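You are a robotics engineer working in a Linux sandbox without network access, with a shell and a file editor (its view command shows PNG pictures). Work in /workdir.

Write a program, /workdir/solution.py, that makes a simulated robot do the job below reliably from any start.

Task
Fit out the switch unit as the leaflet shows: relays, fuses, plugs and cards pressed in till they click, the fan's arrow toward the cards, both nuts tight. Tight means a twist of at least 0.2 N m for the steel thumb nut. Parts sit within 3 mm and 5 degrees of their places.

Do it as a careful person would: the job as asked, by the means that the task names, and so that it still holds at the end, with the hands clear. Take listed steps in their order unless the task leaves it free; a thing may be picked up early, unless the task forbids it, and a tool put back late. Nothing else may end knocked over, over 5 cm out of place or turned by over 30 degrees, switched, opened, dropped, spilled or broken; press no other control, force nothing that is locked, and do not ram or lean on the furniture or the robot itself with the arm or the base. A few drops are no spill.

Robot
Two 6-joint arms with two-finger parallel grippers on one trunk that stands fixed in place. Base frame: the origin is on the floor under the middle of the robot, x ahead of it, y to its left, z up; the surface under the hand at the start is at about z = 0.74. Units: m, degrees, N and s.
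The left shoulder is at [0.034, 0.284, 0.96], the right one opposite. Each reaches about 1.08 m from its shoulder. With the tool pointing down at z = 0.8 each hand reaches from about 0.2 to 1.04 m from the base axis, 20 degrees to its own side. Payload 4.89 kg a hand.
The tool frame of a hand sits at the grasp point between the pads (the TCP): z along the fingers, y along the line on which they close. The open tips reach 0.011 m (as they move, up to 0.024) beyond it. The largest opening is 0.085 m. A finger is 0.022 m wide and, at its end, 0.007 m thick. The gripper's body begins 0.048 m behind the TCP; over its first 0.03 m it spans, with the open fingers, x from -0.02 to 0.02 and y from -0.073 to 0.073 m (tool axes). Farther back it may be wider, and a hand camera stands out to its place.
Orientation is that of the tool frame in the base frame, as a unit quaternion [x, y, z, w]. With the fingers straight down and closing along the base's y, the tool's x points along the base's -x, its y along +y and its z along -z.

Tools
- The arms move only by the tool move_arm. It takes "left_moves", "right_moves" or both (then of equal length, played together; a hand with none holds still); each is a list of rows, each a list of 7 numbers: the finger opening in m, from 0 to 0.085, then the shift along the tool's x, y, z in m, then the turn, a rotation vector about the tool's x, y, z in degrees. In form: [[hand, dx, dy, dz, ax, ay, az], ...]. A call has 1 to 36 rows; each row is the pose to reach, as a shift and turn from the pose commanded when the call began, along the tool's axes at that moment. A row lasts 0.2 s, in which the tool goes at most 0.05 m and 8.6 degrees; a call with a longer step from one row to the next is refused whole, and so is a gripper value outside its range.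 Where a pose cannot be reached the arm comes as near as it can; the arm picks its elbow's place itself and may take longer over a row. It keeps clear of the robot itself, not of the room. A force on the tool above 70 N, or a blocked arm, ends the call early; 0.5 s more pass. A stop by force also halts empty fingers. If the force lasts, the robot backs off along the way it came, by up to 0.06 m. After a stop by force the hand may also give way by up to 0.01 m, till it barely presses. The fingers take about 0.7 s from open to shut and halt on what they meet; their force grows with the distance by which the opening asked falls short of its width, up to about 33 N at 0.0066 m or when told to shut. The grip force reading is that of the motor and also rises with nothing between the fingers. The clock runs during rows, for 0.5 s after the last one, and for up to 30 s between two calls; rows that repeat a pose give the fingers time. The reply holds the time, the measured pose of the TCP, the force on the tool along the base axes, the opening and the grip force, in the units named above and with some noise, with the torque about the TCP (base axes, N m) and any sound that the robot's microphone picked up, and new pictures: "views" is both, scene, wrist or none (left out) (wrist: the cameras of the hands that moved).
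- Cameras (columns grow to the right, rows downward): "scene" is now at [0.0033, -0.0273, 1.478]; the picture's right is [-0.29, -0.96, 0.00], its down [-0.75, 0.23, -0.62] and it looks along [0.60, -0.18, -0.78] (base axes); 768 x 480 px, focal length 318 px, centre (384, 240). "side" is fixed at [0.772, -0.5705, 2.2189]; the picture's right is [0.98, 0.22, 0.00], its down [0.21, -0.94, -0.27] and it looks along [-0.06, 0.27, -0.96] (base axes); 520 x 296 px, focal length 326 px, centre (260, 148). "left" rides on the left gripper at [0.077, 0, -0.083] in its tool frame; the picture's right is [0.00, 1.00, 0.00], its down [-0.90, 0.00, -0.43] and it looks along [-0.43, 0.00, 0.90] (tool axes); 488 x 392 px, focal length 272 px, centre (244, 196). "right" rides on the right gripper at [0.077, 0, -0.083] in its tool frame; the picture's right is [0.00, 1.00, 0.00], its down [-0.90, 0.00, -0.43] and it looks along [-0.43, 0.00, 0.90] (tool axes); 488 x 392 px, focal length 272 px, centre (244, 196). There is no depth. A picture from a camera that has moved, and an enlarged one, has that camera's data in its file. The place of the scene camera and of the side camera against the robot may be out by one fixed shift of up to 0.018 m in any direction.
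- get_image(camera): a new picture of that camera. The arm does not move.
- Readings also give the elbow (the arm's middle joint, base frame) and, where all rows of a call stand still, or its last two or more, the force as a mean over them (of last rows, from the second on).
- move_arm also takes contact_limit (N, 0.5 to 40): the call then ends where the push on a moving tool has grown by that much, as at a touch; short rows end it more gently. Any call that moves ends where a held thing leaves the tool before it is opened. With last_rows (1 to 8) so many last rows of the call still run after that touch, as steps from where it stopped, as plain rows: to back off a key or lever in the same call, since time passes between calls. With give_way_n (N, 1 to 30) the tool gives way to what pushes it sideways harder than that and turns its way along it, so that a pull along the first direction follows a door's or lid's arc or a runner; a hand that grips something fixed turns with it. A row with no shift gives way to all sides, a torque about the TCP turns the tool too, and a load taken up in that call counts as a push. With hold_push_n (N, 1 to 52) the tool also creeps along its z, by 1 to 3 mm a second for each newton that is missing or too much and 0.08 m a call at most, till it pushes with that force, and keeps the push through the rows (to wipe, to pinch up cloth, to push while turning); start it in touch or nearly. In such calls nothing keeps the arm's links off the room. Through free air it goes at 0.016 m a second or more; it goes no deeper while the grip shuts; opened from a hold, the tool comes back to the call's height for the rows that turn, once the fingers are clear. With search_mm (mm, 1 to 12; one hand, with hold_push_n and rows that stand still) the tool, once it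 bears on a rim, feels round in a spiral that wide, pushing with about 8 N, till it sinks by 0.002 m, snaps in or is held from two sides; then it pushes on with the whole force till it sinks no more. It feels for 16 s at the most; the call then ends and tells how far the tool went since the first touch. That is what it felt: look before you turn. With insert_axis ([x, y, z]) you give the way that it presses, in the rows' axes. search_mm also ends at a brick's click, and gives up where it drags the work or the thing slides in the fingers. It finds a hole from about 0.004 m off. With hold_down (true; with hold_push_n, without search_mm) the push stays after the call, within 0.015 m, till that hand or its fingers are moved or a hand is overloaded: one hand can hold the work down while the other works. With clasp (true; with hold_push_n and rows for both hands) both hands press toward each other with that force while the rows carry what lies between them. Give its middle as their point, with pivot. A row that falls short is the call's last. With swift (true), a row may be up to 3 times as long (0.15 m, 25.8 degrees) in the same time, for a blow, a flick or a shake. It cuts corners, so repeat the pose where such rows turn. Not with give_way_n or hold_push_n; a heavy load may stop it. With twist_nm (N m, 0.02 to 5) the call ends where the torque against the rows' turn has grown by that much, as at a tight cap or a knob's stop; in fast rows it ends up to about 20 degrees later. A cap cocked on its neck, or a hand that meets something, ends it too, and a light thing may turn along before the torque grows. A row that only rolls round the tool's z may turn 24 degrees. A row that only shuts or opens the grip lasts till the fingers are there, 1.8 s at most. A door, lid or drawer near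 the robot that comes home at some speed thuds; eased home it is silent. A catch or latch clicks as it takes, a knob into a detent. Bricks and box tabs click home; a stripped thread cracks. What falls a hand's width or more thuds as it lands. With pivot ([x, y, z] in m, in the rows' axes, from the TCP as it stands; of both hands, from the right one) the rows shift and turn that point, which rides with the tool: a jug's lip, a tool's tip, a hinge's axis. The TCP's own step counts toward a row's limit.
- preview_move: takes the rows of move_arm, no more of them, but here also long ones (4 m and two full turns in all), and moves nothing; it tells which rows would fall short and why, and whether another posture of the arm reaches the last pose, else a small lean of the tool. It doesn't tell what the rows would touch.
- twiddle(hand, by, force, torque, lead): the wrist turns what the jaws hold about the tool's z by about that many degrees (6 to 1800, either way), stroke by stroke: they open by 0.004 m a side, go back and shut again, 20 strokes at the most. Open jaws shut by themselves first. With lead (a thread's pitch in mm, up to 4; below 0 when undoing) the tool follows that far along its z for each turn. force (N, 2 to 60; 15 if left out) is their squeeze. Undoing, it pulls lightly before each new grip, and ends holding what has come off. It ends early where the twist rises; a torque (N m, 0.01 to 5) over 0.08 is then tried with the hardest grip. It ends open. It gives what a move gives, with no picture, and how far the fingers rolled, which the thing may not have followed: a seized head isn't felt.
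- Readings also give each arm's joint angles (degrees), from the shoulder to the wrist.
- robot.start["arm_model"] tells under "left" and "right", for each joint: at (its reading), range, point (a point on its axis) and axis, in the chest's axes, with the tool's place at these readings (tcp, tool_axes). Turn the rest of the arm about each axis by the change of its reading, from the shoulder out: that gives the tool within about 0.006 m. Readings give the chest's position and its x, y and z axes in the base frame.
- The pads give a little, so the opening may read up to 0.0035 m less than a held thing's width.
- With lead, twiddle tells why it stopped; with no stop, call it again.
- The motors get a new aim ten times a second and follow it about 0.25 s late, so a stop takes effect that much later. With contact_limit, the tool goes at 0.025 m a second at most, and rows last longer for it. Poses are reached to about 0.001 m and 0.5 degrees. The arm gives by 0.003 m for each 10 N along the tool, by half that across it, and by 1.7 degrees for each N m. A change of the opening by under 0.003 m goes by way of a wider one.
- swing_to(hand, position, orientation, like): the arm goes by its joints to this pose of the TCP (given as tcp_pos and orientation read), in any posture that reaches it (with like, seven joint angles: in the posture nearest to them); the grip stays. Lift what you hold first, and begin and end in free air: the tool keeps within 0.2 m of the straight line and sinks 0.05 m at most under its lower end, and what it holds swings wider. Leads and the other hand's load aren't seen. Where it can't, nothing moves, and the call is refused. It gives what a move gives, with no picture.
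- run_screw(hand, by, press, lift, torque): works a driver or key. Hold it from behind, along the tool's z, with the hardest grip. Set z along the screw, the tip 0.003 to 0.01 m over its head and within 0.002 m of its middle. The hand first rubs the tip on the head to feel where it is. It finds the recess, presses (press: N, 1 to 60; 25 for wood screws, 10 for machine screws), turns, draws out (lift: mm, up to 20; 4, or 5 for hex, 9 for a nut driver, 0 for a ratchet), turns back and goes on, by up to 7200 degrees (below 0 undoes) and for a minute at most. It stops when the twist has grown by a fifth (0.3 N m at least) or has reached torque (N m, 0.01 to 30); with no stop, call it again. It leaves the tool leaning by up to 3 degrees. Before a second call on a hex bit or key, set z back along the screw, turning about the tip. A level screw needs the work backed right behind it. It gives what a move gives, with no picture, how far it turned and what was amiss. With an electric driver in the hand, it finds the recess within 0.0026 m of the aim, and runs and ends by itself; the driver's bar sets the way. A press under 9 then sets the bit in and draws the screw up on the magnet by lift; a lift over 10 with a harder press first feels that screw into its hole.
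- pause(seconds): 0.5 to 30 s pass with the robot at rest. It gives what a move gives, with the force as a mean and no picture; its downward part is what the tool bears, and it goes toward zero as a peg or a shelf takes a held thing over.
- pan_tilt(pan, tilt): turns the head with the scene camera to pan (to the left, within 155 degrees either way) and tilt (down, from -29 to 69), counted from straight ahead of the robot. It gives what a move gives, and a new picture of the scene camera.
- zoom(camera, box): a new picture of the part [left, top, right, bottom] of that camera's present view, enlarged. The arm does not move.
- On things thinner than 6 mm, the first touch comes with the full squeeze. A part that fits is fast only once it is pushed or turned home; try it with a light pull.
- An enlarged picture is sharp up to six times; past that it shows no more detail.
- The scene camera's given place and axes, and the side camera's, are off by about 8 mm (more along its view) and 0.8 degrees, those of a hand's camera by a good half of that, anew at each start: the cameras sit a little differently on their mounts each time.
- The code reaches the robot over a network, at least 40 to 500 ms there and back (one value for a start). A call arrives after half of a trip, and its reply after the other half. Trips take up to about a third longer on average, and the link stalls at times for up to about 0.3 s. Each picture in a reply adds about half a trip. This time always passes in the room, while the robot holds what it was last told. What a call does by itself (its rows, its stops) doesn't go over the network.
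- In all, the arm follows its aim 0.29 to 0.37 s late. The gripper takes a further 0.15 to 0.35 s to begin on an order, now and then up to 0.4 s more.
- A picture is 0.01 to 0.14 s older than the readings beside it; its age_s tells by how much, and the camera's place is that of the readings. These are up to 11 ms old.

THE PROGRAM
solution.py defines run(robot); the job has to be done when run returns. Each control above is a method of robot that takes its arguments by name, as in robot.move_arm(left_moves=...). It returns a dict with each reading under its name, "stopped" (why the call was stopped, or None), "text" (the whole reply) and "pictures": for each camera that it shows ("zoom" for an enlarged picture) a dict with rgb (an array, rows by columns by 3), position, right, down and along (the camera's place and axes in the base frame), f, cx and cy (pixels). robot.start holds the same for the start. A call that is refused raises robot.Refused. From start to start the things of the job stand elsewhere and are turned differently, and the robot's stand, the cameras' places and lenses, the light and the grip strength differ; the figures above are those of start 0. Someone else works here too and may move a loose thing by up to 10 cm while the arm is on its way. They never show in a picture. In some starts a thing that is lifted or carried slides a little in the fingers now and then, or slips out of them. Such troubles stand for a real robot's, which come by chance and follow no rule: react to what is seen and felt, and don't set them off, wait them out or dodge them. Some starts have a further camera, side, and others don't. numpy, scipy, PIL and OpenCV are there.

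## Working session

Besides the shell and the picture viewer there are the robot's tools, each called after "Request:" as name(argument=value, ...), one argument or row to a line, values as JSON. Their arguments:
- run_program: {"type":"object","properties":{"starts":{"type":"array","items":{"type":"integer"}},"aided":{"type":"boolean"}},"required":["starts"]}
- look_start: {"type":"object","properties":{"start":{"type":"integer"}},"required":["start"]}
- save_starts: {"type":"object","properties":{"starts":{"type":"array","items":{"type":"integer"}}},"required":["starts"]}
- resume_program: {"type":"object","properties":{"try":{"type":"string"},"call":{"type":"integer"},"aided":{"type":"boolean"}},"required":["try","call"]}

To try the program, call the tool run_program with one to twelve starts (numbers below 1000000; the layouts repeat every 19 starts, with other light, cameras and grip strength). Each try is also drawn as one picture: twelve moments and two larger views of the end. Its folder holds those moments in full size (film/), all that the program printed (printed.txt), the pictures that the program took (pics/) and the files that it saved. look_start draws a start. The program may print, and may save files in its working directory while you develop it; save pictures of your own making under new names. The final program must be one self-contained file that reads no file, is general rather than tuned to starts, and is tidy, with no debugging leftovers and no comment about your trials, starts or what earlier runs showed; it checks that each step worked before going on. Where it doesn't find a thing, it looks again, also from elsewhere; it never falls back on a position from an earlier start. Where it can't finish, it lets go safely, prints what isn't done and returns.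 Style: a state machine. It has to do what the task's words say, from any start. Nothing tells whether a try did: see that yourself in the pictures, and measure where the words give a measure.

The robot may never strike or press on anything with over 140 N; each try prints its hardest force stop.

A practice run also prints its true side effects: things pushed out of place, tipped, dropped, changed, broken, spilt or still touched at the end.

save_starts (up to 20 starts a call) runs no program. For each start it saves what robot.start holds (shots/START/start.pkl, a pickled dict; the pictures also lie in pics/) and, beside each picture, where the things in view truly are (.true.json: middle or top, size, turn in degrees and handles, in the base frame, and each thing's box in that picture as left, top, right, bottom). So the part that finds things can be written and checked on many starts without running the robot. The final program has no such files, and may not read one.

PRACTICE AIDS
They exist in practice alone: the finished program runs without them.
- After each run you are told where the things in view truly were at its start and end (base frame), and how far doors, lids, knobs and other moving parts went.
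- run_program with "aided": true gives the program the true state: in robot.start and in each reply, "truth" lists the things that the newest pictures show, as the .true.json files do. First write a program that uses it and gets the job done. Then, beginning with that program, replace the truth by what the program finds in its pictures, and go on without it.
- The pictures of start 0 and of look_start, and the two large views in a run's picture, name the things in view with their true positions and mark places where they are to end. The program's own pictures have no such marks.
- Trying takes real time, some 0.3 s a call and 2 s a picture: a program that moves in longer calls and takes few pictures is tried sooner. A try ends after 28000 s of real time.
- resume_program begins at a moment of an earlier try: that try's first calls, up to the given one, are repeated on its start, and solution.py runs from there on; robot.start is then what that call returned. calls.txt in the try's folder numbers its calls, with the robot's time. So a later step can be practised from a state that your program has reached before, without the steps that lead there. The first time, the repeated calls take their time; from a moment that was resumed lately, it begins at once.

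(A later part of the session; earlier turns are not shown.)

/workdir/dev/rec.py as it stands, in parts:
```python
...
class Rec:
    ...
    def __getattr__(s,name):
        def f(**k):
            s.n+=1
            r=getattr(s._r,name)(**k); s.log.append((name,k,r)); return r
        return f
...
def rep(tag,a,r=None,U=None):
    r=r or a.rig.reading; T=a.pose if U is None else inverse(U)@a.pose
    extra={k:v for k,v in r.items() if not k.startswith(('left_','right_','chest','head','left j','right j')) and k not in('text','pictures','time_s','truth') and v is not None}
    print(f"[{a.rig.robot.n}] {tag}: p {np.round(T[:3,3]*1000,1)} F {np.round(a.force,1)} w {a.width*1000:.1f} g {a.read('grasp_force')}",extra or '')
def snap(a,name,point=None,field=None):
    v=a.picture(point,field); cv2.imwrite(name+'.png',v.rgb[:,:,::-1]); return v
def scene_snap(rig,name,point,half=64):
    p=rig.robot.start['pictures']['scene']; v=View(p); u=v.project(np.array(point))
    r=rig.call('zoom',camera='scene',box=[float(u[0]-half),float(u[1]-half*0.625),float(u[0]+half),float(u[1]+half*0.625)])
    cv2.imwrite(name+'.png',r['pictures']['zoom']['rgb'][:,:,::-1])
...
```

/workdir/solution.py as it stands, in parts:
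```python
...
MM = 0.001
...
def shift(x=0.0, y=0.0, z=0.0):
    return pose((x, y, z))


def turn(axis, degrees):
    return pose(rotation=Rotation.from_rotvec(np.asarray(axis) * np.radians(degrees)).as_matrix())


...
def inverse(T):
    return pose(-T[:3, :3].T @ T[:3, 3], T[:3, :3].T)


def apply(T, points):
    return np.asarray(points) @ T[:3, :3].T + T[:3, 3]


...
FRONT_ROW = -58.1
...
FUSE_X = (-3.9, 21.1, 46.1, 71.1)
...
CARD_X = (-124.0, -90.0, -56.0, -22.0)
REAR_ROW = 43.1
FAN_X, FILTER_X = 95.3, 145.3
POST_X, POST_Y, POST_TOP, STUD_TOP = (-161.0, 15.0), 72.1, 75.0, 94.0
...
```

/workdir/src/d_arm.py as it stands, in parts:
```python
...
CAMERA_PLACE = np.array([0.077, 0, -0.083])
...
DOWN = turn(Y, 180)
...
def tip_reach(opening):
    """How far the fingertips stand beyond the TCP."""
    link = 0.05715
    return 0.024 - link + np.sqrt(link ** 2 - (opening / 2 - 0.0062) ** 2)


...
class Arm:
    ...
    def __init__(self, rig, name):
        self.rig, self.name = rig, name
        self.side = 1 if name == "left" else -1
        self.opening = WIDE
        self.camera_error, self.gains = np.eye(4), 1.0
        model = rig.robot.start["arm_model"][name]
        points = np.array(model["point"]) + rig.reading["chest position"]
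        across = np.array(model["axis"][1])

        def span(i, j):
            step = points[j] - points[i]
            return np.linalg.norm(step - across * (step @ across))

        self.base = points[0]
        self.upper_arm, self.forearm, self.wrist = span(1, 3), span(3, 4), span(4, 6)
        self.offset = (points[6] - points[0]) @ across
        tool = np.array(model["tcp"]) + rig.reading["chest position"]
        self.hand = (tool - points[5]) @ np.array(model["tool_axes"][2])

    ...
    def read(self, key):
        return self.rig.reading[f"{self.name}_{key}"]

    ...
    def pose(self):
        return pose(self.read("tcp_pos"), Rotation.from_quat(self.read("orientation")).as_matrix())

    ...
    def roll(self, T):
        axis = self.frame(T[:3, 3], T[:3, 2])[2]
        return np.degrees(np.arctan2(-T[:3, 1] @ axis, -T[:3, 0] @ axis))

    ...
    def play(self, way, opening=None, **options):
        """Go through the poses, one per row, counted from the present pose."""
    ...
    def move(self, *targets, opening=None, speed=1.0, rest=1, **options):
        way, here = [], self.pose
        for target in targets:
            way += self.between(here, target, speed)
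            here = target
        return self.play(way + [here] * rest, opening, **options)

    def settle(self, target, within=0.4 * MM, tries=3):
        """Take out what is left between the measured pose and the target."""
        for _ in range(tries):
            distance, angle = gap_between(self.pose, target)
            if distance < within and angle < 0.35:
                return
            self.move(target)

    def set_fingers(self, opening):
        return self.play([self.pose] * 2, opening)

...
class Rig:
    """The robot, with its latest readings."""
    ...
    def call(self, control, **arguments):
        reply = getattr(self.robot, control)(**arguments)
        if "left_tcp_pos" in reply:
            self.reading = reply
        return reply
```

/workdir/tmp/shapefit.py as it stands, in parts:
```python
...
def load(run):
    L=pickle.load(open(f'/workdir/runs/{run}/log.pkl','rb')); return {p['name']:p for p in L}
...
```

View /workdir/tmp/a.png

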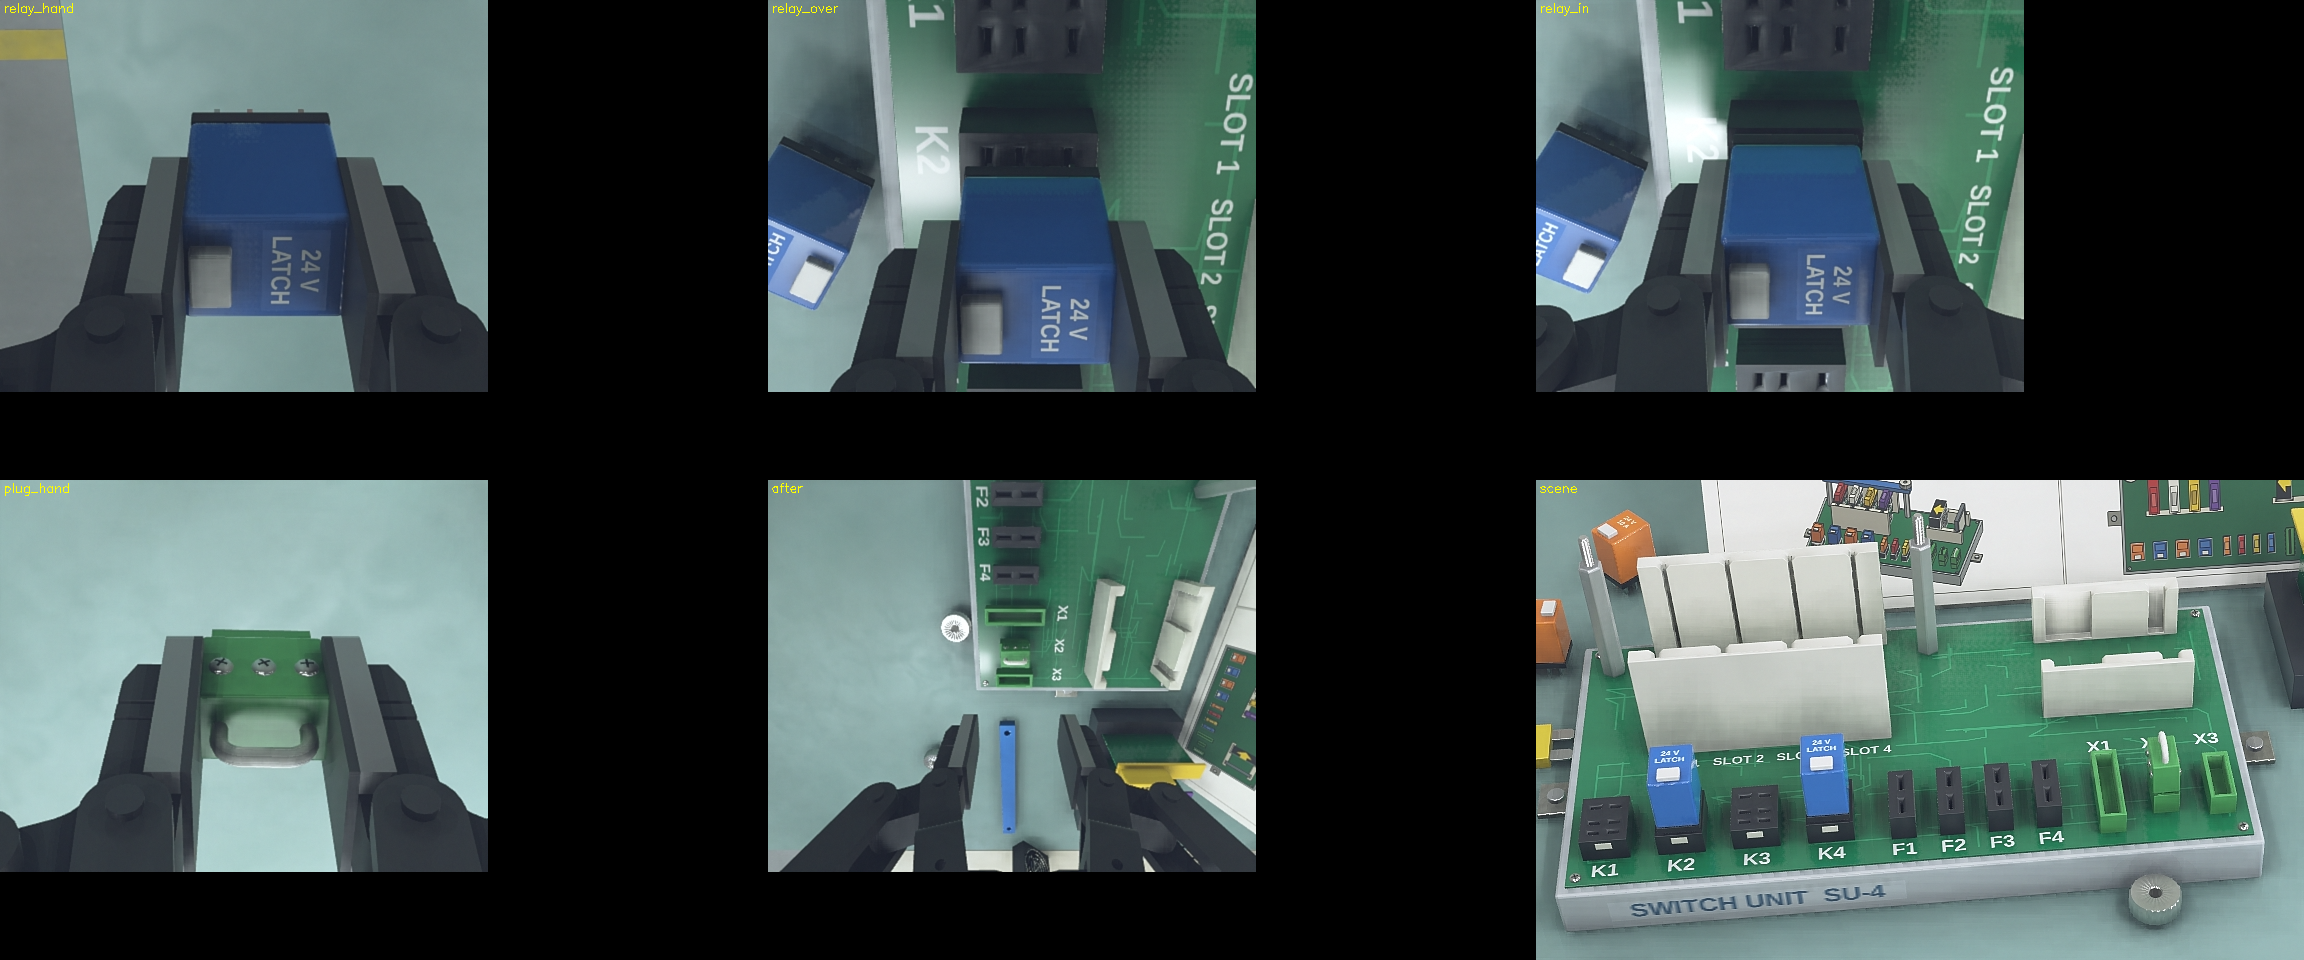

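```bash
cd /workdir; python3 - <<'EOF'
import pickle
L=pickle.load(open('runs/007_start4/rec.pkl','rb'))
for i,(n,k,r) in enumerate(L):
    if 'heard' in r: print(i,r['heard'])
s=open('src/d_arm.py').read()
s=s.replace("self.upper_arm, self.forearm, self.wrist = span(1, 3), span(3, 4), span(4, 6)","self.upper_arm, self.forearm = span(1, 3), span(3, 4)\n        self.wrist = abs((points[6] - points[5]) @ model[\"axis\"][5])")
open('src/d_arm.py','w').write(s)
s=open('dev/rec.py').read()
s=s.replace("r=getattr(s._r,name)(**k); s.log.append((name,k,r))","t=_tm.time(); r=getattr(s._r,name)(**k); s.log.append((name,k,{**r,'real':_tm.time()-t,'wall':_tm.time()}))")
s=s.replace("'head','left j','right j'))","'head','left j','right j','stopped in'))")
s=s.replace("""    print(f"[{a.rig""","""    if 'stopped' in extra: extra['stopped']=extra['stopped'].split(';')[0].replace('stopped in ','')[:90]
    print(f"[{a.rig""")
open('dev/rec.py','w').write(s)
EOF
cat > dev/e6.py <<'EOF'
def main(robot):
    rig=Rig(robot); a=rig.right
    rig.left.move(shift(0.45,0.6,1.1)@DOWN,opening=0.04)
    U=shift(0.7549,-0.0007,0.7703)@turn(Z,-90)
    TOP=turn(Y,180)   # closing along part y
    def pick(T,G,w,extra=0.01,up=0.12):
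        P=T@G
        a.move(shift(z=0.1)@a.pose if a.pose[2,3]<0.9 else a.pose,shift(z=0.12)@P,shift(z=0.03)@P,opening=w+extra); a.settle(shift(z=0.03)@P,0.001); a.move(P,speed=0.5); a.settle(P); rep('at',a)
        Gm=inverse(T)@a.pose
        a.set_fingers(0); rep('shut',a); a.move(shift(z=0.04)@P,shift(z=up)@P); rep('lifted',a); Gm[:3,3]-=Gm[:3,1]*(Gm[:3,1]@(Gm[:3,3]-G[:3,3])); return Gm
    def down(): return [float(v) for v in a.pose[:3,:3].T@-Z]
    def over(S,G,h,hi=0.1):
        P=S@G; a.move(shift(z=h+hi)@P,shift(z=h)@P); a.settle(shift(z=h)@P); rep('over',a,U=U); print('goal',((inverse(U)@P)[:3,3]*1000).round(1))
    # fuse: lying, x up, blades toward yaw+? 
    T=shift(0.553,0.038,0.744)@turn(Z,24)@turn(Y,-88)@shift(z=-0.0165)
    v=None
    def grip(tilt,flip,corner,g):
        R=turn(Y,tilt)@TOP@turn(Z,flip); z=R[:3,2]; x=R[:3,0]*np.sign(R[0,0])
        return pose(np.array(corner)*MM+x*0.011-z*tip_reach(g),R[:3,:3])
    G=grip(45,0,(-3,0,25),0.028)
    a.move(shift(z=0.1)@T@G,opening=0.04); snap(a,'f0',T[:3,3],0.08); print(apply(T@G,CAMERA_PLACE),apply(T,[0,0,0.03]),T[:3,0])
    G=pick(T,G,0.028); snap(a,'f1',apply(a.pose,[0,0,0.022]),0.07)
    S=U@shift(FUSE_X[0]*MM,FRONT_ROW*MM,0.0033)
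    over(S,G,0.016,0.06); snap(a,'f2',S[:3,3]+[0,0,0.02],0.08); scene_snap(rig,'f3',S[:3,3])
    r=a.play([a.pose]*5,hold_push_n=25,search_mm=3,insert_axis=down()); rep('search',a,r,U)
    r=a.play([a.pose]*2); rep(' still',a,r,U); snap(a,'f4',S[:3,3]+[0,0,0.02],0.08)
    a.set_fingers(0.036); rep('open',a,U=U); a.move(shift(z=0.1)@a.pose)
    P=S@shift(z=0.033+0.024)@TOP@turn(Z,180)
    a.move(shift(z=0.04)@P,shift(z=0.01)@P,opening=0); snap(a,'f5',S[:3,3]+[0,0,0.02],0.08)
    r=a.play([a.pose]*15,hold_push_n=40); rep('press',a,r,U)
    # card
    T=shift(0.832,-0.312,0.744)@turn(Z,-90); G=shift(0,-0.017,0.0765+0.024)@TOP@turn(Z,90)
    if abs(a.roll(T@G))>90: G=G@turn(Z,180)
    G=pick(T,G,0.012,up=0.13); snap(a,'c0'); scene_snap(rig,'c1',a.pose[:3,3]-[0,0,0.05],48)
    S=U@shift(CARD_X[2]*MM,REAR_ROW*MM,0.001)
    over(S,G,0.072,0.02); snap(a,'c2',S[:3,3]+[0,0,0.09],0.13); scene_snap(rig,'c3',S[:3,3]+[0,0,0.08],48)
    r=a.play([a.pose]*5,hold_push_n=30,search_mm=3); rep('search',a,r,U)
    r=a.play([a.pose]*15,hold_push_n=40); rep('press',a,r,U)
    a.move(shift(z=0.02)@a.pose,contact_limit=38); rep('up',a,U=U)
    a.set_fingers(0.022); rep('open',a,U=U); a.move(shift(z=0.1)@a.pose)
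    # fan
    T=shift(0.728,-0.496,0.74)@turn(Z,-135); G=shift(0,0,0.04+0.024)@TOP@turn(Z,90)
    if abs(a.roll(T@G))>90: G=G@turn(Z,180)
    G=pick(T,G,0.025,up=0.15); snap(a,'n0')
    S=U@shift(FAN_X*MM,REAR_ROW*MM,0.0)
    over(S,G,0.039,0.08)
    r=a.play([a.pose]*5,hold_push_n=20,search_mm=3); rep('search',a,r,U)
    a.set_fingers(0.035); rep('open',a,U=U); a.move(shift(z=0.1)@a.pose)
    T=shift(0.832,-0.385,0.744)@turn(Z,-90); G=shift(0,0,0.045+0.024)@TOP@turn(Z,90)
    if abs(a.roll(T@G))>90: G=G@turn(Z,180)
    G=pick(T,G,0.008,extra=0.008,up=0.15); snap(a,'n1')
    S=U@shift(FILTER_X*MM,REAR_ROW*MM,0.0)
    over(S,G,0.039,0.08)
    r=a.play([a.pose]*5,hold_push_n=20,search_mm=3); rep('search',a,r,U)
    a.set_fingers(0.018); rep('open',a,U=U); a.move(shift(z=0.1)@a.pose)
    # bar
    T=shift(0.692,-0.336,0.74)@turn(Z,-89); G=shift(0,0,0.0025+0.024)@TOP
    G=pick(T,G,0.018,up=0.17); snap(a,'b0')
    S=U@shift(-73*MM,POST_Y*MM,0.075)
    over(S,G,0.024,0.03); snap(a,'b1')
    r=a.play([a.pose]*5,hold_push_n=10,search_mm=3); rep('search',a,r,U); snap(a,'b2')
    a.set_fingers(0.028); rep('open',a,U=U); a.move(shift(z=0.06)@a.pose)
    # nut
    T=shift(0.5985,-0.288,0.74); G=shift(0,0,0.005+0.024)@DOWN
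    G=pick(T,G,0.026,extra=0.02,up=0.17); snap(a,'t0',apply(a.pose,[0,0,0.022]),0.06)
    S=U@shift(POST_X[1]*MM,POST_Y*MM,0.085)@turn(Z,90)
    over(S,G,0.014,0.03); snap(a,'t1',apply(a.pose,[0,0,0.03]),0.08)
    r=a.play([a.pose]*5,hold_push_n=6,search_mm=3); rep('search',a,r,U); snap(a,'t2',apply(a.pose,[0,0,0.03]),0.08)
    for k in range(3):
        r=rig.call('twiddle',hand='right',by=1500,force=15,torque=0.3,lead=1.0); rep('twiddle',a,r,U); print(r['text'][:400] if not r['text'].startswith('time') else r['text'][-400:])
        if r['stopped']: break
    a.opening=0.04; a.move(shift(z=0.05)@a.pose); snap(a,'t3',S[:3,3],0.08)
    a.move(shift(0.55,-0.5,1.05)@DOWN); scene_snap(rig,'scene',U[:3,3]+[0,0,0.03])
EOF
cat src/[a-d]_*.py dev/rec.py dev/e6.py > solution.py
```

```text
23 snap
46 snap
64 snap
```

Request:
run_program(
  starts=[4],
  aided=true,
)

```text
start 4: the program ran to its end; ended at 279 s after 125 calls; force stops 1, the hardest at 70 N; side effects: none; picture: runs/008_start4/film.png
truly, at the start (base frame, m): black fan cassette middle [0.728, -0.496, 0.77], turned -135.0 degrees; grey air filter middle [0.832, -0.385, 0.774], turned -90.0 degrees; blue retaining bar middle [0.692, -0.336, 0.745], turned -89.0 degrees; orange relay middle [0.867, 0.207, 0.763], turned -5.0 degrees; blue relay middle [0.637, 0.094, 0.763], turned 60.0 degrees; orange relay middle [0.941, 0.163, 0.763], turned -139.0 degrees; blue relay middle [0.588, 0.416, 0.763], turned 179.0 degrees; orange blade fuse middle [0.553, 0.038, 0.744], turned 24.0 degrees; red blade fuse middle [0.643, 0.409, 0.744], turned 152.0 degrees; yellow blade fuse middle [0.796, 0.202, 0.744], turned -88.0 degrees; blue blade fuse middle [0.636, 0.264, 0.744], turned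 2.0 degrees; long link plug middle [0.896, 0.341, 0.758], turned -32.0 degrees; short link plug middle [0.572, 0.16, 0.758], turned -119.0 degrees; medium link plug middle [0.893, 0.409, 0.758], turned 30.0 degrees; red plug-in card middle [0.832, -0.312, 0.789], turned -90.0 degrees; white plug-in card middle [0.832, -0.349, 0.789], turned -90.0 degrees
truly, at the end (base frame, m): black fan cassette middle [0.798, -0.096, 0.802], turned -90.0 degrees; grey air filter middle [0.799, -0.145, 0.802], turned -90.0 degrees; blue retaining bar middle [0.72, -0.337, 0.749], turned -90.0 degrees; orange relay middle [0.867, 0.207, 0.763], turned -5.0 degrees; blue relay middle [0.637, 0.094, 0.763], turned 60.0 degrees; orange relay middle [0.941, 0.163, 0.763], turned -139.0 degrees; blue relay middle [0.588, 0.416, 0.763], turned 179.0 degrees; orange blade fuse middle [0.691, 0.018, 0.786], turned 89.0 degrees; red blade fuse middle [0.643, 0.409, 0.744], turned 152.0 degrees; yellow blade fuse middle [0.796, 0.202, 0.744], turned -88.0 degrees; blue blade fuse middle [0.636, 0.264, 0.744], turned 2.0 degrees; long link plug middle [0.896, 0.341, 0.758], turned -32.0 degrees; short link plug middle [0.572, 0.16, 0.758], turned -119.0 degrees; medium link plug middle [0.893, 0.409, 0.758], turned 30.0 degrees; red plug-in card middle [0.798, 0.055, 0.818], turned -90.0 degrees; white plug-in card middle [0.832, -0.349, 0.789], turned -90.0 degrees
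.2  73.4] F [-2.2 -0.2  5.8] w 8.0 g 36.2 {'stopped': 'row 5 (right hand): it sank and bears again, or is held from two sides', 'the right tool went since the first touch': [-0.0003, 0.0007, -0.03], 'stops so far': '1, the hardest at 70 N'}
[85] open: p [144.9  43.2  72.3] F [-0.1 -0.   0.6] w 17.8 g 0.1 {'stops so far': '1, the hardest at 70 N'}
[92] at: p [ 692.5 -335.6  766.9] F [ 0.5 -1.   0.7] w 28.1 g 0.1 {'stops so far': '1, the hardest at 70 N'}
[93] shut: p [ 692.5 -335.6  767. ] F [-0.1  0.1  0.1] w 17.9 g 35.8 {'stops so far': '1, the hardest at 70 N'}
[94] lifted: p [ 693.5 -336.7  938.6] F [-0.1 -0.7 -0.6] w 0.0 g 29.0 {'stopped': 'row 5 (right hand): the held thing left the tool', 'stops so far': '1, the hardest at 70 N'}
[99] over: p [-71.8  70.4 126.3] F [-0.9 -0.1 -0.3] w 0.0 g 28.8 {'stops so far': '1, the hardest at 70 N'}
goal [-73.4  72.1 101.9]
[101] search: p [-71.9  69.6  99.2] F [0.4 0.6 7.2] w 0.0 g 25.8 {'the right tool went since the first touch': [-0.0011, 0.0001, -0.0001], 'stops so far': '1, the hardest at 70 N'}
[103] open: p [-71.9  69.5  99.4] F [-0.   0.   0.6] w 28.1 g 0.1 {'stops so far': '1, the hardest at 70 N'}
[110] at: p [ 599.7 -287.5  769.3] F [ 0.4  0.3 -0.8] w 46.1 g 0.0 {'stops so far': '1, the hardest at 70 N'}
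[111] shut: p [ 599.8 -287.4  768.6] F [ 0.  0. -0.] w 26.5 g 36.0 {'stops so far': '1, the hardest at 70 N'}
[112] lifted: p [ 599.5 -289.3  939.8] F [-0.2 -0.6 -1.1] w 26.5 g 35.9 {'stops so far': '1, the hardest at 70 N'}
[117] over: p [ 14.7  74.5 128.4] F [-0.3  0.3  0.6] w 26.5 g 36.2 {'stops so far': '1, the hardest at 70 N'}
goal [ 15.   73.3 114.3]
[119] search: p [ 16.6  78.2 117. ] F [-0.2 -0.2  4.8] w 26.0 g 36.0 {'stopped': 'row 5 (right hand): it sank and bears again, or is held from two sides', 'the right tool went since the first touch': [0.0042, -0.0018, -0.0054], 'stops so far': '1, the hardest at 70 N'}
[121] twiddle: p [ 15.5  71.1 115. ] F [-0.4  2.3  0.3] w 5.5 g 35.5 {'stopped': 'the grip shut on nothing', 'stops so far': '1, the hardest at 70 N', 'fingers rolled': 130.0, 'strokes': 2}
04]
right_grip_width: 0.0055
right_grasp_force: 35.5
right_joint angles: [18.6, 59.5, 0.0, 37.4, 96.8, 89.0, -31.1]
right_elbow: [0.406, -0.2988, 1.1742]
chest position: [-0.0001, -0.0001, 0.9599]
chest axes: [[1.0, 0.0, -0.0001], [0.0, 1.0, 0.0], [0.0001, 0.0, 1.0]]
head pan, tilt: [-5.3, 46.1]
stops so far: 1, the hardest at 70 N
fingers rolled: 130.0
strokes: 2
stopped: the grip shut on nothing
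```

```bash
cd /workdir; ls; ls src dev tmp runs; grep -E '^\[|goal' runs/008_start4/printed.txt | cut -c1-330 | head -90
```

```text
dev
pics
runs
shots
solution.py
src
start0
tmp
dev:
e1.py
e2.py
e3.py
e4.py
e5.py
e6.py
lib0.py
rec.py

runs:
002_start0
003_start1
003_start1005
003_start12
003_start19
003_start2
003_start3
003_start38
003_start7
004_start4
005_start4
006_start4
007_start4
008_start4

src:
a_geometry.py
b_models.py
c_vision.py
d_arm.py

tmp:
E4left.npy
E4right.npy
a.png
ba.py
col.py
f1.py
f2.py
f3.py
f4.py
f5.py
mont.py
ortho.py
sc0.png
sc12.png
sc18.png
sc6.png
shapefit.py
tab.py
unitfit.pkl
util.py
[ 0.43471599 -0.01466343  0.77415031] [0.54067465 0.0325124  0.74447114] [0.03188228 0.0141949  0.99939083]
[11] at: p [537.9  31.5 766.1] F [ 0.8  0.2 -0.8] w 38.4 g 0.1 
[12] shut: p [537.9  31.5 766.2] F [0.2 0.  0.1] w 27.9 g 36.2 
[13] lifted: p [537.6  30.8 888. ] F [-0.1  0.9  0. ] w 27.9 g 36.3 
[18] over: p [ 17.6 -57.6  52.9] F [ 0.5 -0.2 -0.2] w 27.9 g 36.0 
goal [ 17.6 -58.1  37. ]
[21] search: p [ 19.2 -56.7  47. ] F [ 0.3 -1.1  7.8] w 27.9 g 35.6 {'the right tool went since the first touch': [0.0008, -0.0014, -0.0025]}
[22]  still: p [ 19.3 -57.1  47. ] F [1.  1.  5.8] w 27.9 g 36.0 
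[24] open: p [ 19.3 -57.2  47.2] F [-0.1 -0.2  0.6] w 36.1 g 0.2 
[28] press: p [ -2.8 -57.   39.7] F [-1.8 -1.6 12. ] w 0.0 g 25.6 {'stopped': 'row 11 (right hand): the force on the tool passed its limit at 70 N (the readings are from', 'stops so far': '1, the hardest at 70 N'}
[35] at: p [ 815.3 -311.4  844.4] F [0.6 0.7 0.5] w 22.3 g 0.2 {'stops so far': '1, the hardest at 70 N'}
[36] shut: p [ 815.3 -311.2  844.3] F [-0.   0.2  0.2] w 11.9 g 36.3 {'stops so far': '1, the hardest at 70 N'}
[37] lifted: p [ 813.  -313.4  973.1] F [ 0.4 -0.5 -0.3] w 11.9 g 35.9 {'stops so far': '1, the hardest at 70 N'}
[43] over: p [-56.5  25.8 173.8] F [-0.6 -0.5 -0.5] w 11.9 g 36.0 {'stops so far': '1, the hardest at 70 N'}
goal [-56.   26.4 101.4]
[46] search: p [-54.9  26.1 102.9] F [0.3 0.1 5.7] w 11.9 g 35.6 {'stopped': 'row 5 (right hand): it sank and bears again, or is held from two sides', 'the right tool went since the first touch': [0.0002, -0.0012, -0.0002], 'stops so far': '1, the hardest at 70 N'}
[47] press: p [-56.1  26.7  99.7] F [-3.9 -2.6 33.1] w 11.9 g 35.5 {'stops so far': '1, the hardest at 70 N'}
[48] up: p [-55.2  26.1 100.1] F [ 1.8 -0.4  4.6] w 11.9 g 35.9 {'stops so far': '1, the hardest at 70 N'}
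[49] open: p [-55.2  26.  100.1] F [0.1 0.2 0.1] w 21.9 g 0.0 {'stops so far': '1, the hardest at 70 N'}
[58] at: p [ 727.6 -495.8  803.8] F [-0.1 -0.4  0.9] w 35.0 g 0.0 {'stops so far': '1, the hardest at 70 N'}
[59] shut: p [ 727.5 -495.7  804. ] F [-0.  -0.   0.2] w 24.8 g 35.4 {'stops so far': '1, the hardest at 70 N'}
[60] lifted: p [ 727.3 -500.5  953.2] F [-0.1  0.  -1.6] w 24.8 g 35.8 {'stops so far': '1, the hardest at 70 N'}
[65] over: p [ 95.6  42.9 102.1] F [ 0.5  0.8 -0.4] w 24.8 g 35.9 {'stops so far': '1, the hardest at 70 N'}
goal [95.3 42.7 63.8]
[66] search: p [96.  42.2 66. ] F [-0.2  0.6  5.2] w 24.8 g 35.7 {'stopped': 'row 5 (right hand): it sank and bears again, or is held from two sides', 'the right tool went since the first touch': [-0.0009, -0.0011, 0.0002], 'stops so far': '1, the hardest at 70 N'}
[67] open: p [96.  42.1 65.9] F [0.2 0.1 0.1] w 35.1 g 0.1 {'stops so far': '1, the hardest at 70 N'}
[76] at: p [ 831.8 -384.3  815.9] F [-5.5 -2.2 27.6] w 15.6 g 0.1 {'stops so far': '1, the hardest at 70 N'}
[77] shut: p [ 831.8 -384.1  815.6] F [-5.2 -1.4 25.3] w 8.0 g 35.8 {'stops so far': '1, the hardest at 70 N'}
[78] lifted: p [ 831.8 -380.5  949.8] F [-0.1  1.1 -0.8] w 8.0 g 35.9 {'stops so far': '1, the hardest at 70 N'}
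[83] over: p [145.6  43.9 111. ] F [ 0.7  0.7 -0.1] w 8.0 g 36.4 {'stops so far': '1, the hardest at 70 N'}
goal [145.3  42.9  71.9]
[84] search: p [145.   43.2  73.4] F [-2.2 -0.2  5.8] w 8.0 g 36.2 {'stopped': 'row 5 (right hand): it sank and bears again, or is held from two sides', 'the right tool went since the first touch': [-0.0003, 0.0007, -0.03], 'stops so far': '1, the hardest at 70 N'}
[85] open: p [144.9  43.2  72.3] F [-0.1 -0.   0.6] w 17.8 g 0.1 {'stops so far': '1, the hardest at 70 N'}
[92] at: p [ 692.5 -335.6  766.9] F [ 0.5 -1.   0.7] w 28.1 g 0.1 {'stops so far': '1, the hardest at 70 N'}
[93] shut: p [ 692.5 -335.6  767. ] F [-0.1  0.1  0.1] w 17.9 g 35.8 {'stops so far': '1, the hardest at 70 N'}
[94] lifted: p [ 693.5 -336.7  938.6] F [-0.1 -0.7 -0.6] w 0.0 g 29.0 {'stopped': 'row 5 (right hand): the held thing left the tool', 'stops so far': '1, the hardest at 70 N'}
[99] over: p [-71.8  70.4 126.3] F [-0.9 -0.1 -0.3] w 0.0 g 28.8 {'stops so far': '1, the hardest at 70 N'}
goal [-73.4  72.1 101.9]
[101] search: p [-71.9  69.6  99.2] F [0.4 0.6 7.2] w 0.0 g 25.8 {'the right tool went since the first touch': [-0.0011, 0.0001, -0.0001], 'stops so far': '1, the hardest at 70 N'}
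[103] open: p [-71.9  69.5  99.4] F [-0.   0.   0.6] w 28.1 g 0.1 {'stops so far': '1, the hardest at 70 N'}
[110] at: p [ 599.7 -287.5  769.3] F [ 0.4  0.3 -0.8] w 46.1 g 0.0 {'stops so far': '1, the hardest at 70 N'}
[111] shut: p [ 599.8 -287.4  768.6] F [ 0.  0. -0.] w 26.5 g 36.0 {'stops so far': '1, the hardest at 70 N'}
[112] lifted: p [ 599.5 -289.3  939.8] F [-0.2 -0.6 -1.1] w 26.5 g 35.9 {'stops so far': '1, the hardest at 70 N'}
[117] over: p [ 14.7  74.5 128.4] F [-0.3  0.3  0.6] w 26.5 g 36.2 {'stops so far': '1, the hardest at 70 N'}
goal [ 15.   73.3 114.3]
[119] search: p [ 16.6  78.2 117. ] F [-0.2 -0.2  4.8] w 26.0 g 36.0 {'stopped': 'row 5 (right hand): it sank and bears again, or is held from two sides', 'the right tool went since the first touch': [0.0042, -0.0018, -0.0054], 'stops so far': '1, the hardest at 70 N'}
[121] twiddle: p [ 15.5  71.1 115. ] F [-0.4  2.3  0.3] w 5.5 g 35.5 {'stopped': 'the grip shut on nothing', 'stops so far': '1, the hardest at 70 N', 'fingers rolled': 130.0, 'strokes': 2}
```

```bash
cd /workdir; cat src/a_geometry.py src/b_models.py
```

```text
import functools
import itertools

import cv2
import numpy as np
from scipy.spatial.transform import Rotation

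MM = 0.001
X, Y, Z = np.eye(3)


# ---------------------------------------------------------------- poses (4 x 4)

def pose(position=(0, 0, 0), rotation=None):
    T = np.eye(4)
    T[:3, 3] = position
    if rotation is not None:
        T[:3, :3] = rotation
    return T


def shift(x=0.0, y=0.0, z=0.0):
    return pose((x, y, z))


def turn(axis, degrees):
    return pose(rotation=Rotation.from_rotvec(np.asarray(axis) * np.radians(degrees)).as_matrix())


def nudge(six):
    """Pose of a shift (m) and a rotation vector (rad)."""
    return pose(six[:3], cv2.Rodrigues(np.asarray(six[3:6], float))[0])


def inverse(T):
    return pose(-T[:3, :3].T @ T[:3, 3], T[:3, :3].T)


def apply(T, points):
    return np.asarray(points) @ T[:3, :3].T + T[:3, 3]


def rotation_vector(T):
    """In degrees."""
    return np.degrees(Rotation.from_matrix(T[:3, :3]).as_rotvec())


def gap_between(A, B):
    """Distance (m) and angle (degrees) between two poses."""
    return np.linalg.norm(A[:3, 3] - B[:3, 3]), np.linalg.norm(rotation_vector(inverse(A) @ B))


def blend(A, B, share):
    step = rotation_vector(inverse(A) @ B) * share
    return pose(A[:3, 3] + share * (B[:3, 3] - A[:3, 3]),
                A[:3, :3] @ Rotation.from_rotvec(np.radians(step)).as_matrix())


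def unit_vector(v):
    return v / np.maximum(np.linalg.norm(v, axis=-1, keepdims=True), 1e-12)


def heading(v):
    return np.degrees(np.arctan2(v[1], v[0]))


def wrap(degrees):
    return (degrees + 180) % 360 - 180


# ---------------------------------------------------------------- shapes made of boxes

CORNERS = np.array(list(itertools.product((0, 1), repeat=3)))


class Shape:
    """Coloured boxes, each (colour, x range, y range, z range) in mm; a number r means (-r, r)."""

    def __init__(self, boxes, spacing=1.5):
        self.colours = np.array([b[0] for b in boxes] + ["none"])
        spans = np.array([[sorted(s) if np.ndim(s) else (-s, s) for s in b[1:]] for b in boxes], float) * MM
        self.lo, self.hi = spans[..., 0], spans[..., 1]
        self.corners = self.lo[:, None] + CORNERS * (self.hi - self.lo)[:, None]
        self.low, self.high = self.lo.min(0), self.hi.max(0)
        self.middle = (self.low + self.high) / 2
        self.radius = np.linalg.norm(self.high - self.low) / 2
        self.spacing = spacing * MM
        self._edges = None

    def edges(self):
        """Points along all box edges, with their directions."""
        if self._edges is None:
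            points, tangents = [], []
            for lo, hi, corners in zip(self.lo, self.hi, self.corners):
                for axis in range(3):
                    length = hi[axis] - lo[axis]
                    count = min(int(length / self.spacing + 1e-6), 30)
                    steps = (np.arange(count) + 0.5) / max(count, 1) * length
                    for corner in corners[CORNERS[:, axis] == 0]:
                        points.append(corner + steps[:, None] * np.eye(3)[axis])
                        tangents.append(np.tile(np.eye(3)[axis], (count, 1)))
            self._edges = np.vstack(points), np.vstack(tangents)
        return self._edges

    def cast(self, origin, rays, grow=0.0):
        """Per ray: the multiple of it at which a box is met, that box (-1: none) and the face's axis."""
        scale = (1 / np.where(np.abs(rays) < 1e-9, 1e-9, rays)).astype(np.float32).T[:, :, None]
        a = (self.lo - grow - origin).astype(np.float32).T[:, None] * scale
        b = (self.hi + grow - origin).astype(np.float32).T[:, None] * scale
        entry = np.minimum(a, b)
        near, far = entry.max(0), np.maximum(a, b).min(0)
        near[(near > far) | (near < 0)] = np.inf
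        box, index = near.argmin(1), np.arange(len(rays))
        depth = near[index, box]
        return depth, np.where(np.isfinite(depth), box, -1), entry[:, index, box].argmax(0)

    def distance(self, points):
        """Distance of each point from the nearest box; below zero inside."""
        p = points.astype(np.float32).T[:, :, None]
        out = np.maximum(self.lo.T[:, None].astype(np.float32) - p, p - self.hi.T[:, None].astype(np.float32))
        return (np.sqrt((np.maximum(out, 0) ** 2).sum(0)) + np.minimum(out.max(0), 0)).min(1)


def around(middle, half):
    return middle - half, middle + half


# ---------------------------------------------------------------- the unit, its surroundings and its parts
# Unit frame: the middle of the board's top face, x to the right, y to the rear. Part frames: the middle
# of the foot, with the unit's axes once the part is fitted. "dull" marks boxes with no edges to rely on.

BOARD_HEIGHT = 30.2 * MM
FRONT_ROW = -58.1
RELAY_X = (-155.1, -117.1, -79.1, -41.0)
FUSE_X = (-3.9, 21.1, 46.1, 71.1)
PLUG_X = (103.3, 132.3, 161.3)
PLUG_HALF_LENGTH = (22.75, 11.35, 15.1)
CARD_X = (-124.0, -90.0, -56.0, -22.0)
REAR_ROW = 43.1
FAN_X, FILTER_X = 95.3, 145.3
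POST_X, POST_Y, POST_TOP, STUD_TOP = (-161.0, 15.0), 72.1, 75.0, 94.0


def unit_boxes():
    boxes = [("metal", 179.9, 94.9, (-30.2, -2.3)), ("board", 175, 90, (-2.3, 0)),
             ("dull", 198, 11, (-30.2, -27)), ("dull", 193, 5, (-27, -24))]
    boxes += [("black", around(x, 12), around(FRONT_ROW, 15.45), (0, 13.6)) for x in RELAY_X]
    boxes += [("black", around(x, 6.45), around(FRONT_ROW, 16.95), (0, 15.6)) for x in FUSE_X]
    boxes += [("dull", around(x, 5), (12, 61), (0, 10.8)) for x in CARD_X]
    for x, half in zip(PLUG_X, PLUG_HALF_LENGTH):
        half += 1.3
        for s in (-1, 1):
            boxes += [("green", (x + s * 6.75, x + s * 4.4), around(FRONT_ROW, half), (0, 12.3)),
                      ("green", around(x, 4.4), (FRONT_ROW + s * half, FRONT_ROW + s * (half - 2.35)), (0, 12.3))]
    for s in (-1, 1):
        boxes += [("white", (-138, -8), (REAR_ROW + s * 34.25, REAR_ROW + s * 43.1), (0, 66.8)),
                  ("white", (75.3, 157.4), (REAR_ROW + s * 30.8, REAR_ROW + s * 36), (0, 33.5))]
        boxes += [("white", span, (REAR_ROW + s * 26.1, REAR_ROW + s * 30.8), (0, 33.5))
                  for span in ((75.3, 82.3), (108.4, 140.7), (149.9, 157.4))]
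    for x in POST_X:
        boxes += [("dull", around(x, 6), around(POST_Y, 6), (0, POST_TOP)),
                  ("dull", around(x, 3), around(POST_Y, 3), (POST_TOP, STUD_TOP))]
    return boxes


UNIT = Shape(unit_boxes(), spacing=3)
KIT_TRAY = Shape([("black", 90.1, 88.1, (0, 16.2))], spacing=4)
RACK = Shape([("black", 92.2, 46.1, (0, 26))], spacing=3)
LEAFLET = Shape([("white", 210, (0, 3), (0, 299))], spacing=6)


def relay_shape(colour):
    return Shape([("dull", 7.5, 9.6, (0, 9)), ("black", 10.7, 13.95, (9, 13.2)),
                  (colour, 10.65, 13.85, (13.2, 43.6)), ("white", 5.5, (-12.4, -5.5), (43.6, 46.7))])


def fuse_shape(colour):
    return Shape([("metal", 0.5, around(s * 8.1, 4), (0, 12.3)) for s in (-1, 1)]
                 + [(colour, 3.5, 14, (12.3, 30.1)), (colour, 4.35, 14.4, (30.1, 32.9))], spacing=1.2)


def plug_shape(half, wire):
    return Shape([("green", 3.9, half - 1.4, (0, 9)), ("green", 6.9, half, (9, 27.3)),
                  (wire, 1.3, half - 4, (34, 36.7))]
                 + [(wire, 1.3, around(s * (half - 3.8), 1.3), (27.3, 34)) for s in (-1, 1)])


def card_shape(colour):
    return Shape([("board", 0.8, 38.1, (0, 70.9)), (colour, 9.1, 40, (70.9, 73.8)),
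                  (colour, 5.8, (-38, 3.8), (73.8, 90.8))], spacing=2)


FAN = Shape([("black", 12.45, 29.9, (0, 59.9)), ("yellow", (0, 11), 7, (59.9, 60)),
             ("yellow", (-4, 0), 13, (59.9, 60)), ("yellow", (-9, -4), 6, (59.9, 60))], spacing=2.5)
FILTER = Shape([("grey", 4, 30, (0, 60))], spacing=2)
BAR = Shape([("blue", 99.2, 8.9, (0, 10))], spacing=2)
NUT = Shape([("dull", 13, 5, (0, 17)), ("dull", 5, 13, (0, 17)), ("dull", 10, 10, (0, 17))])
```

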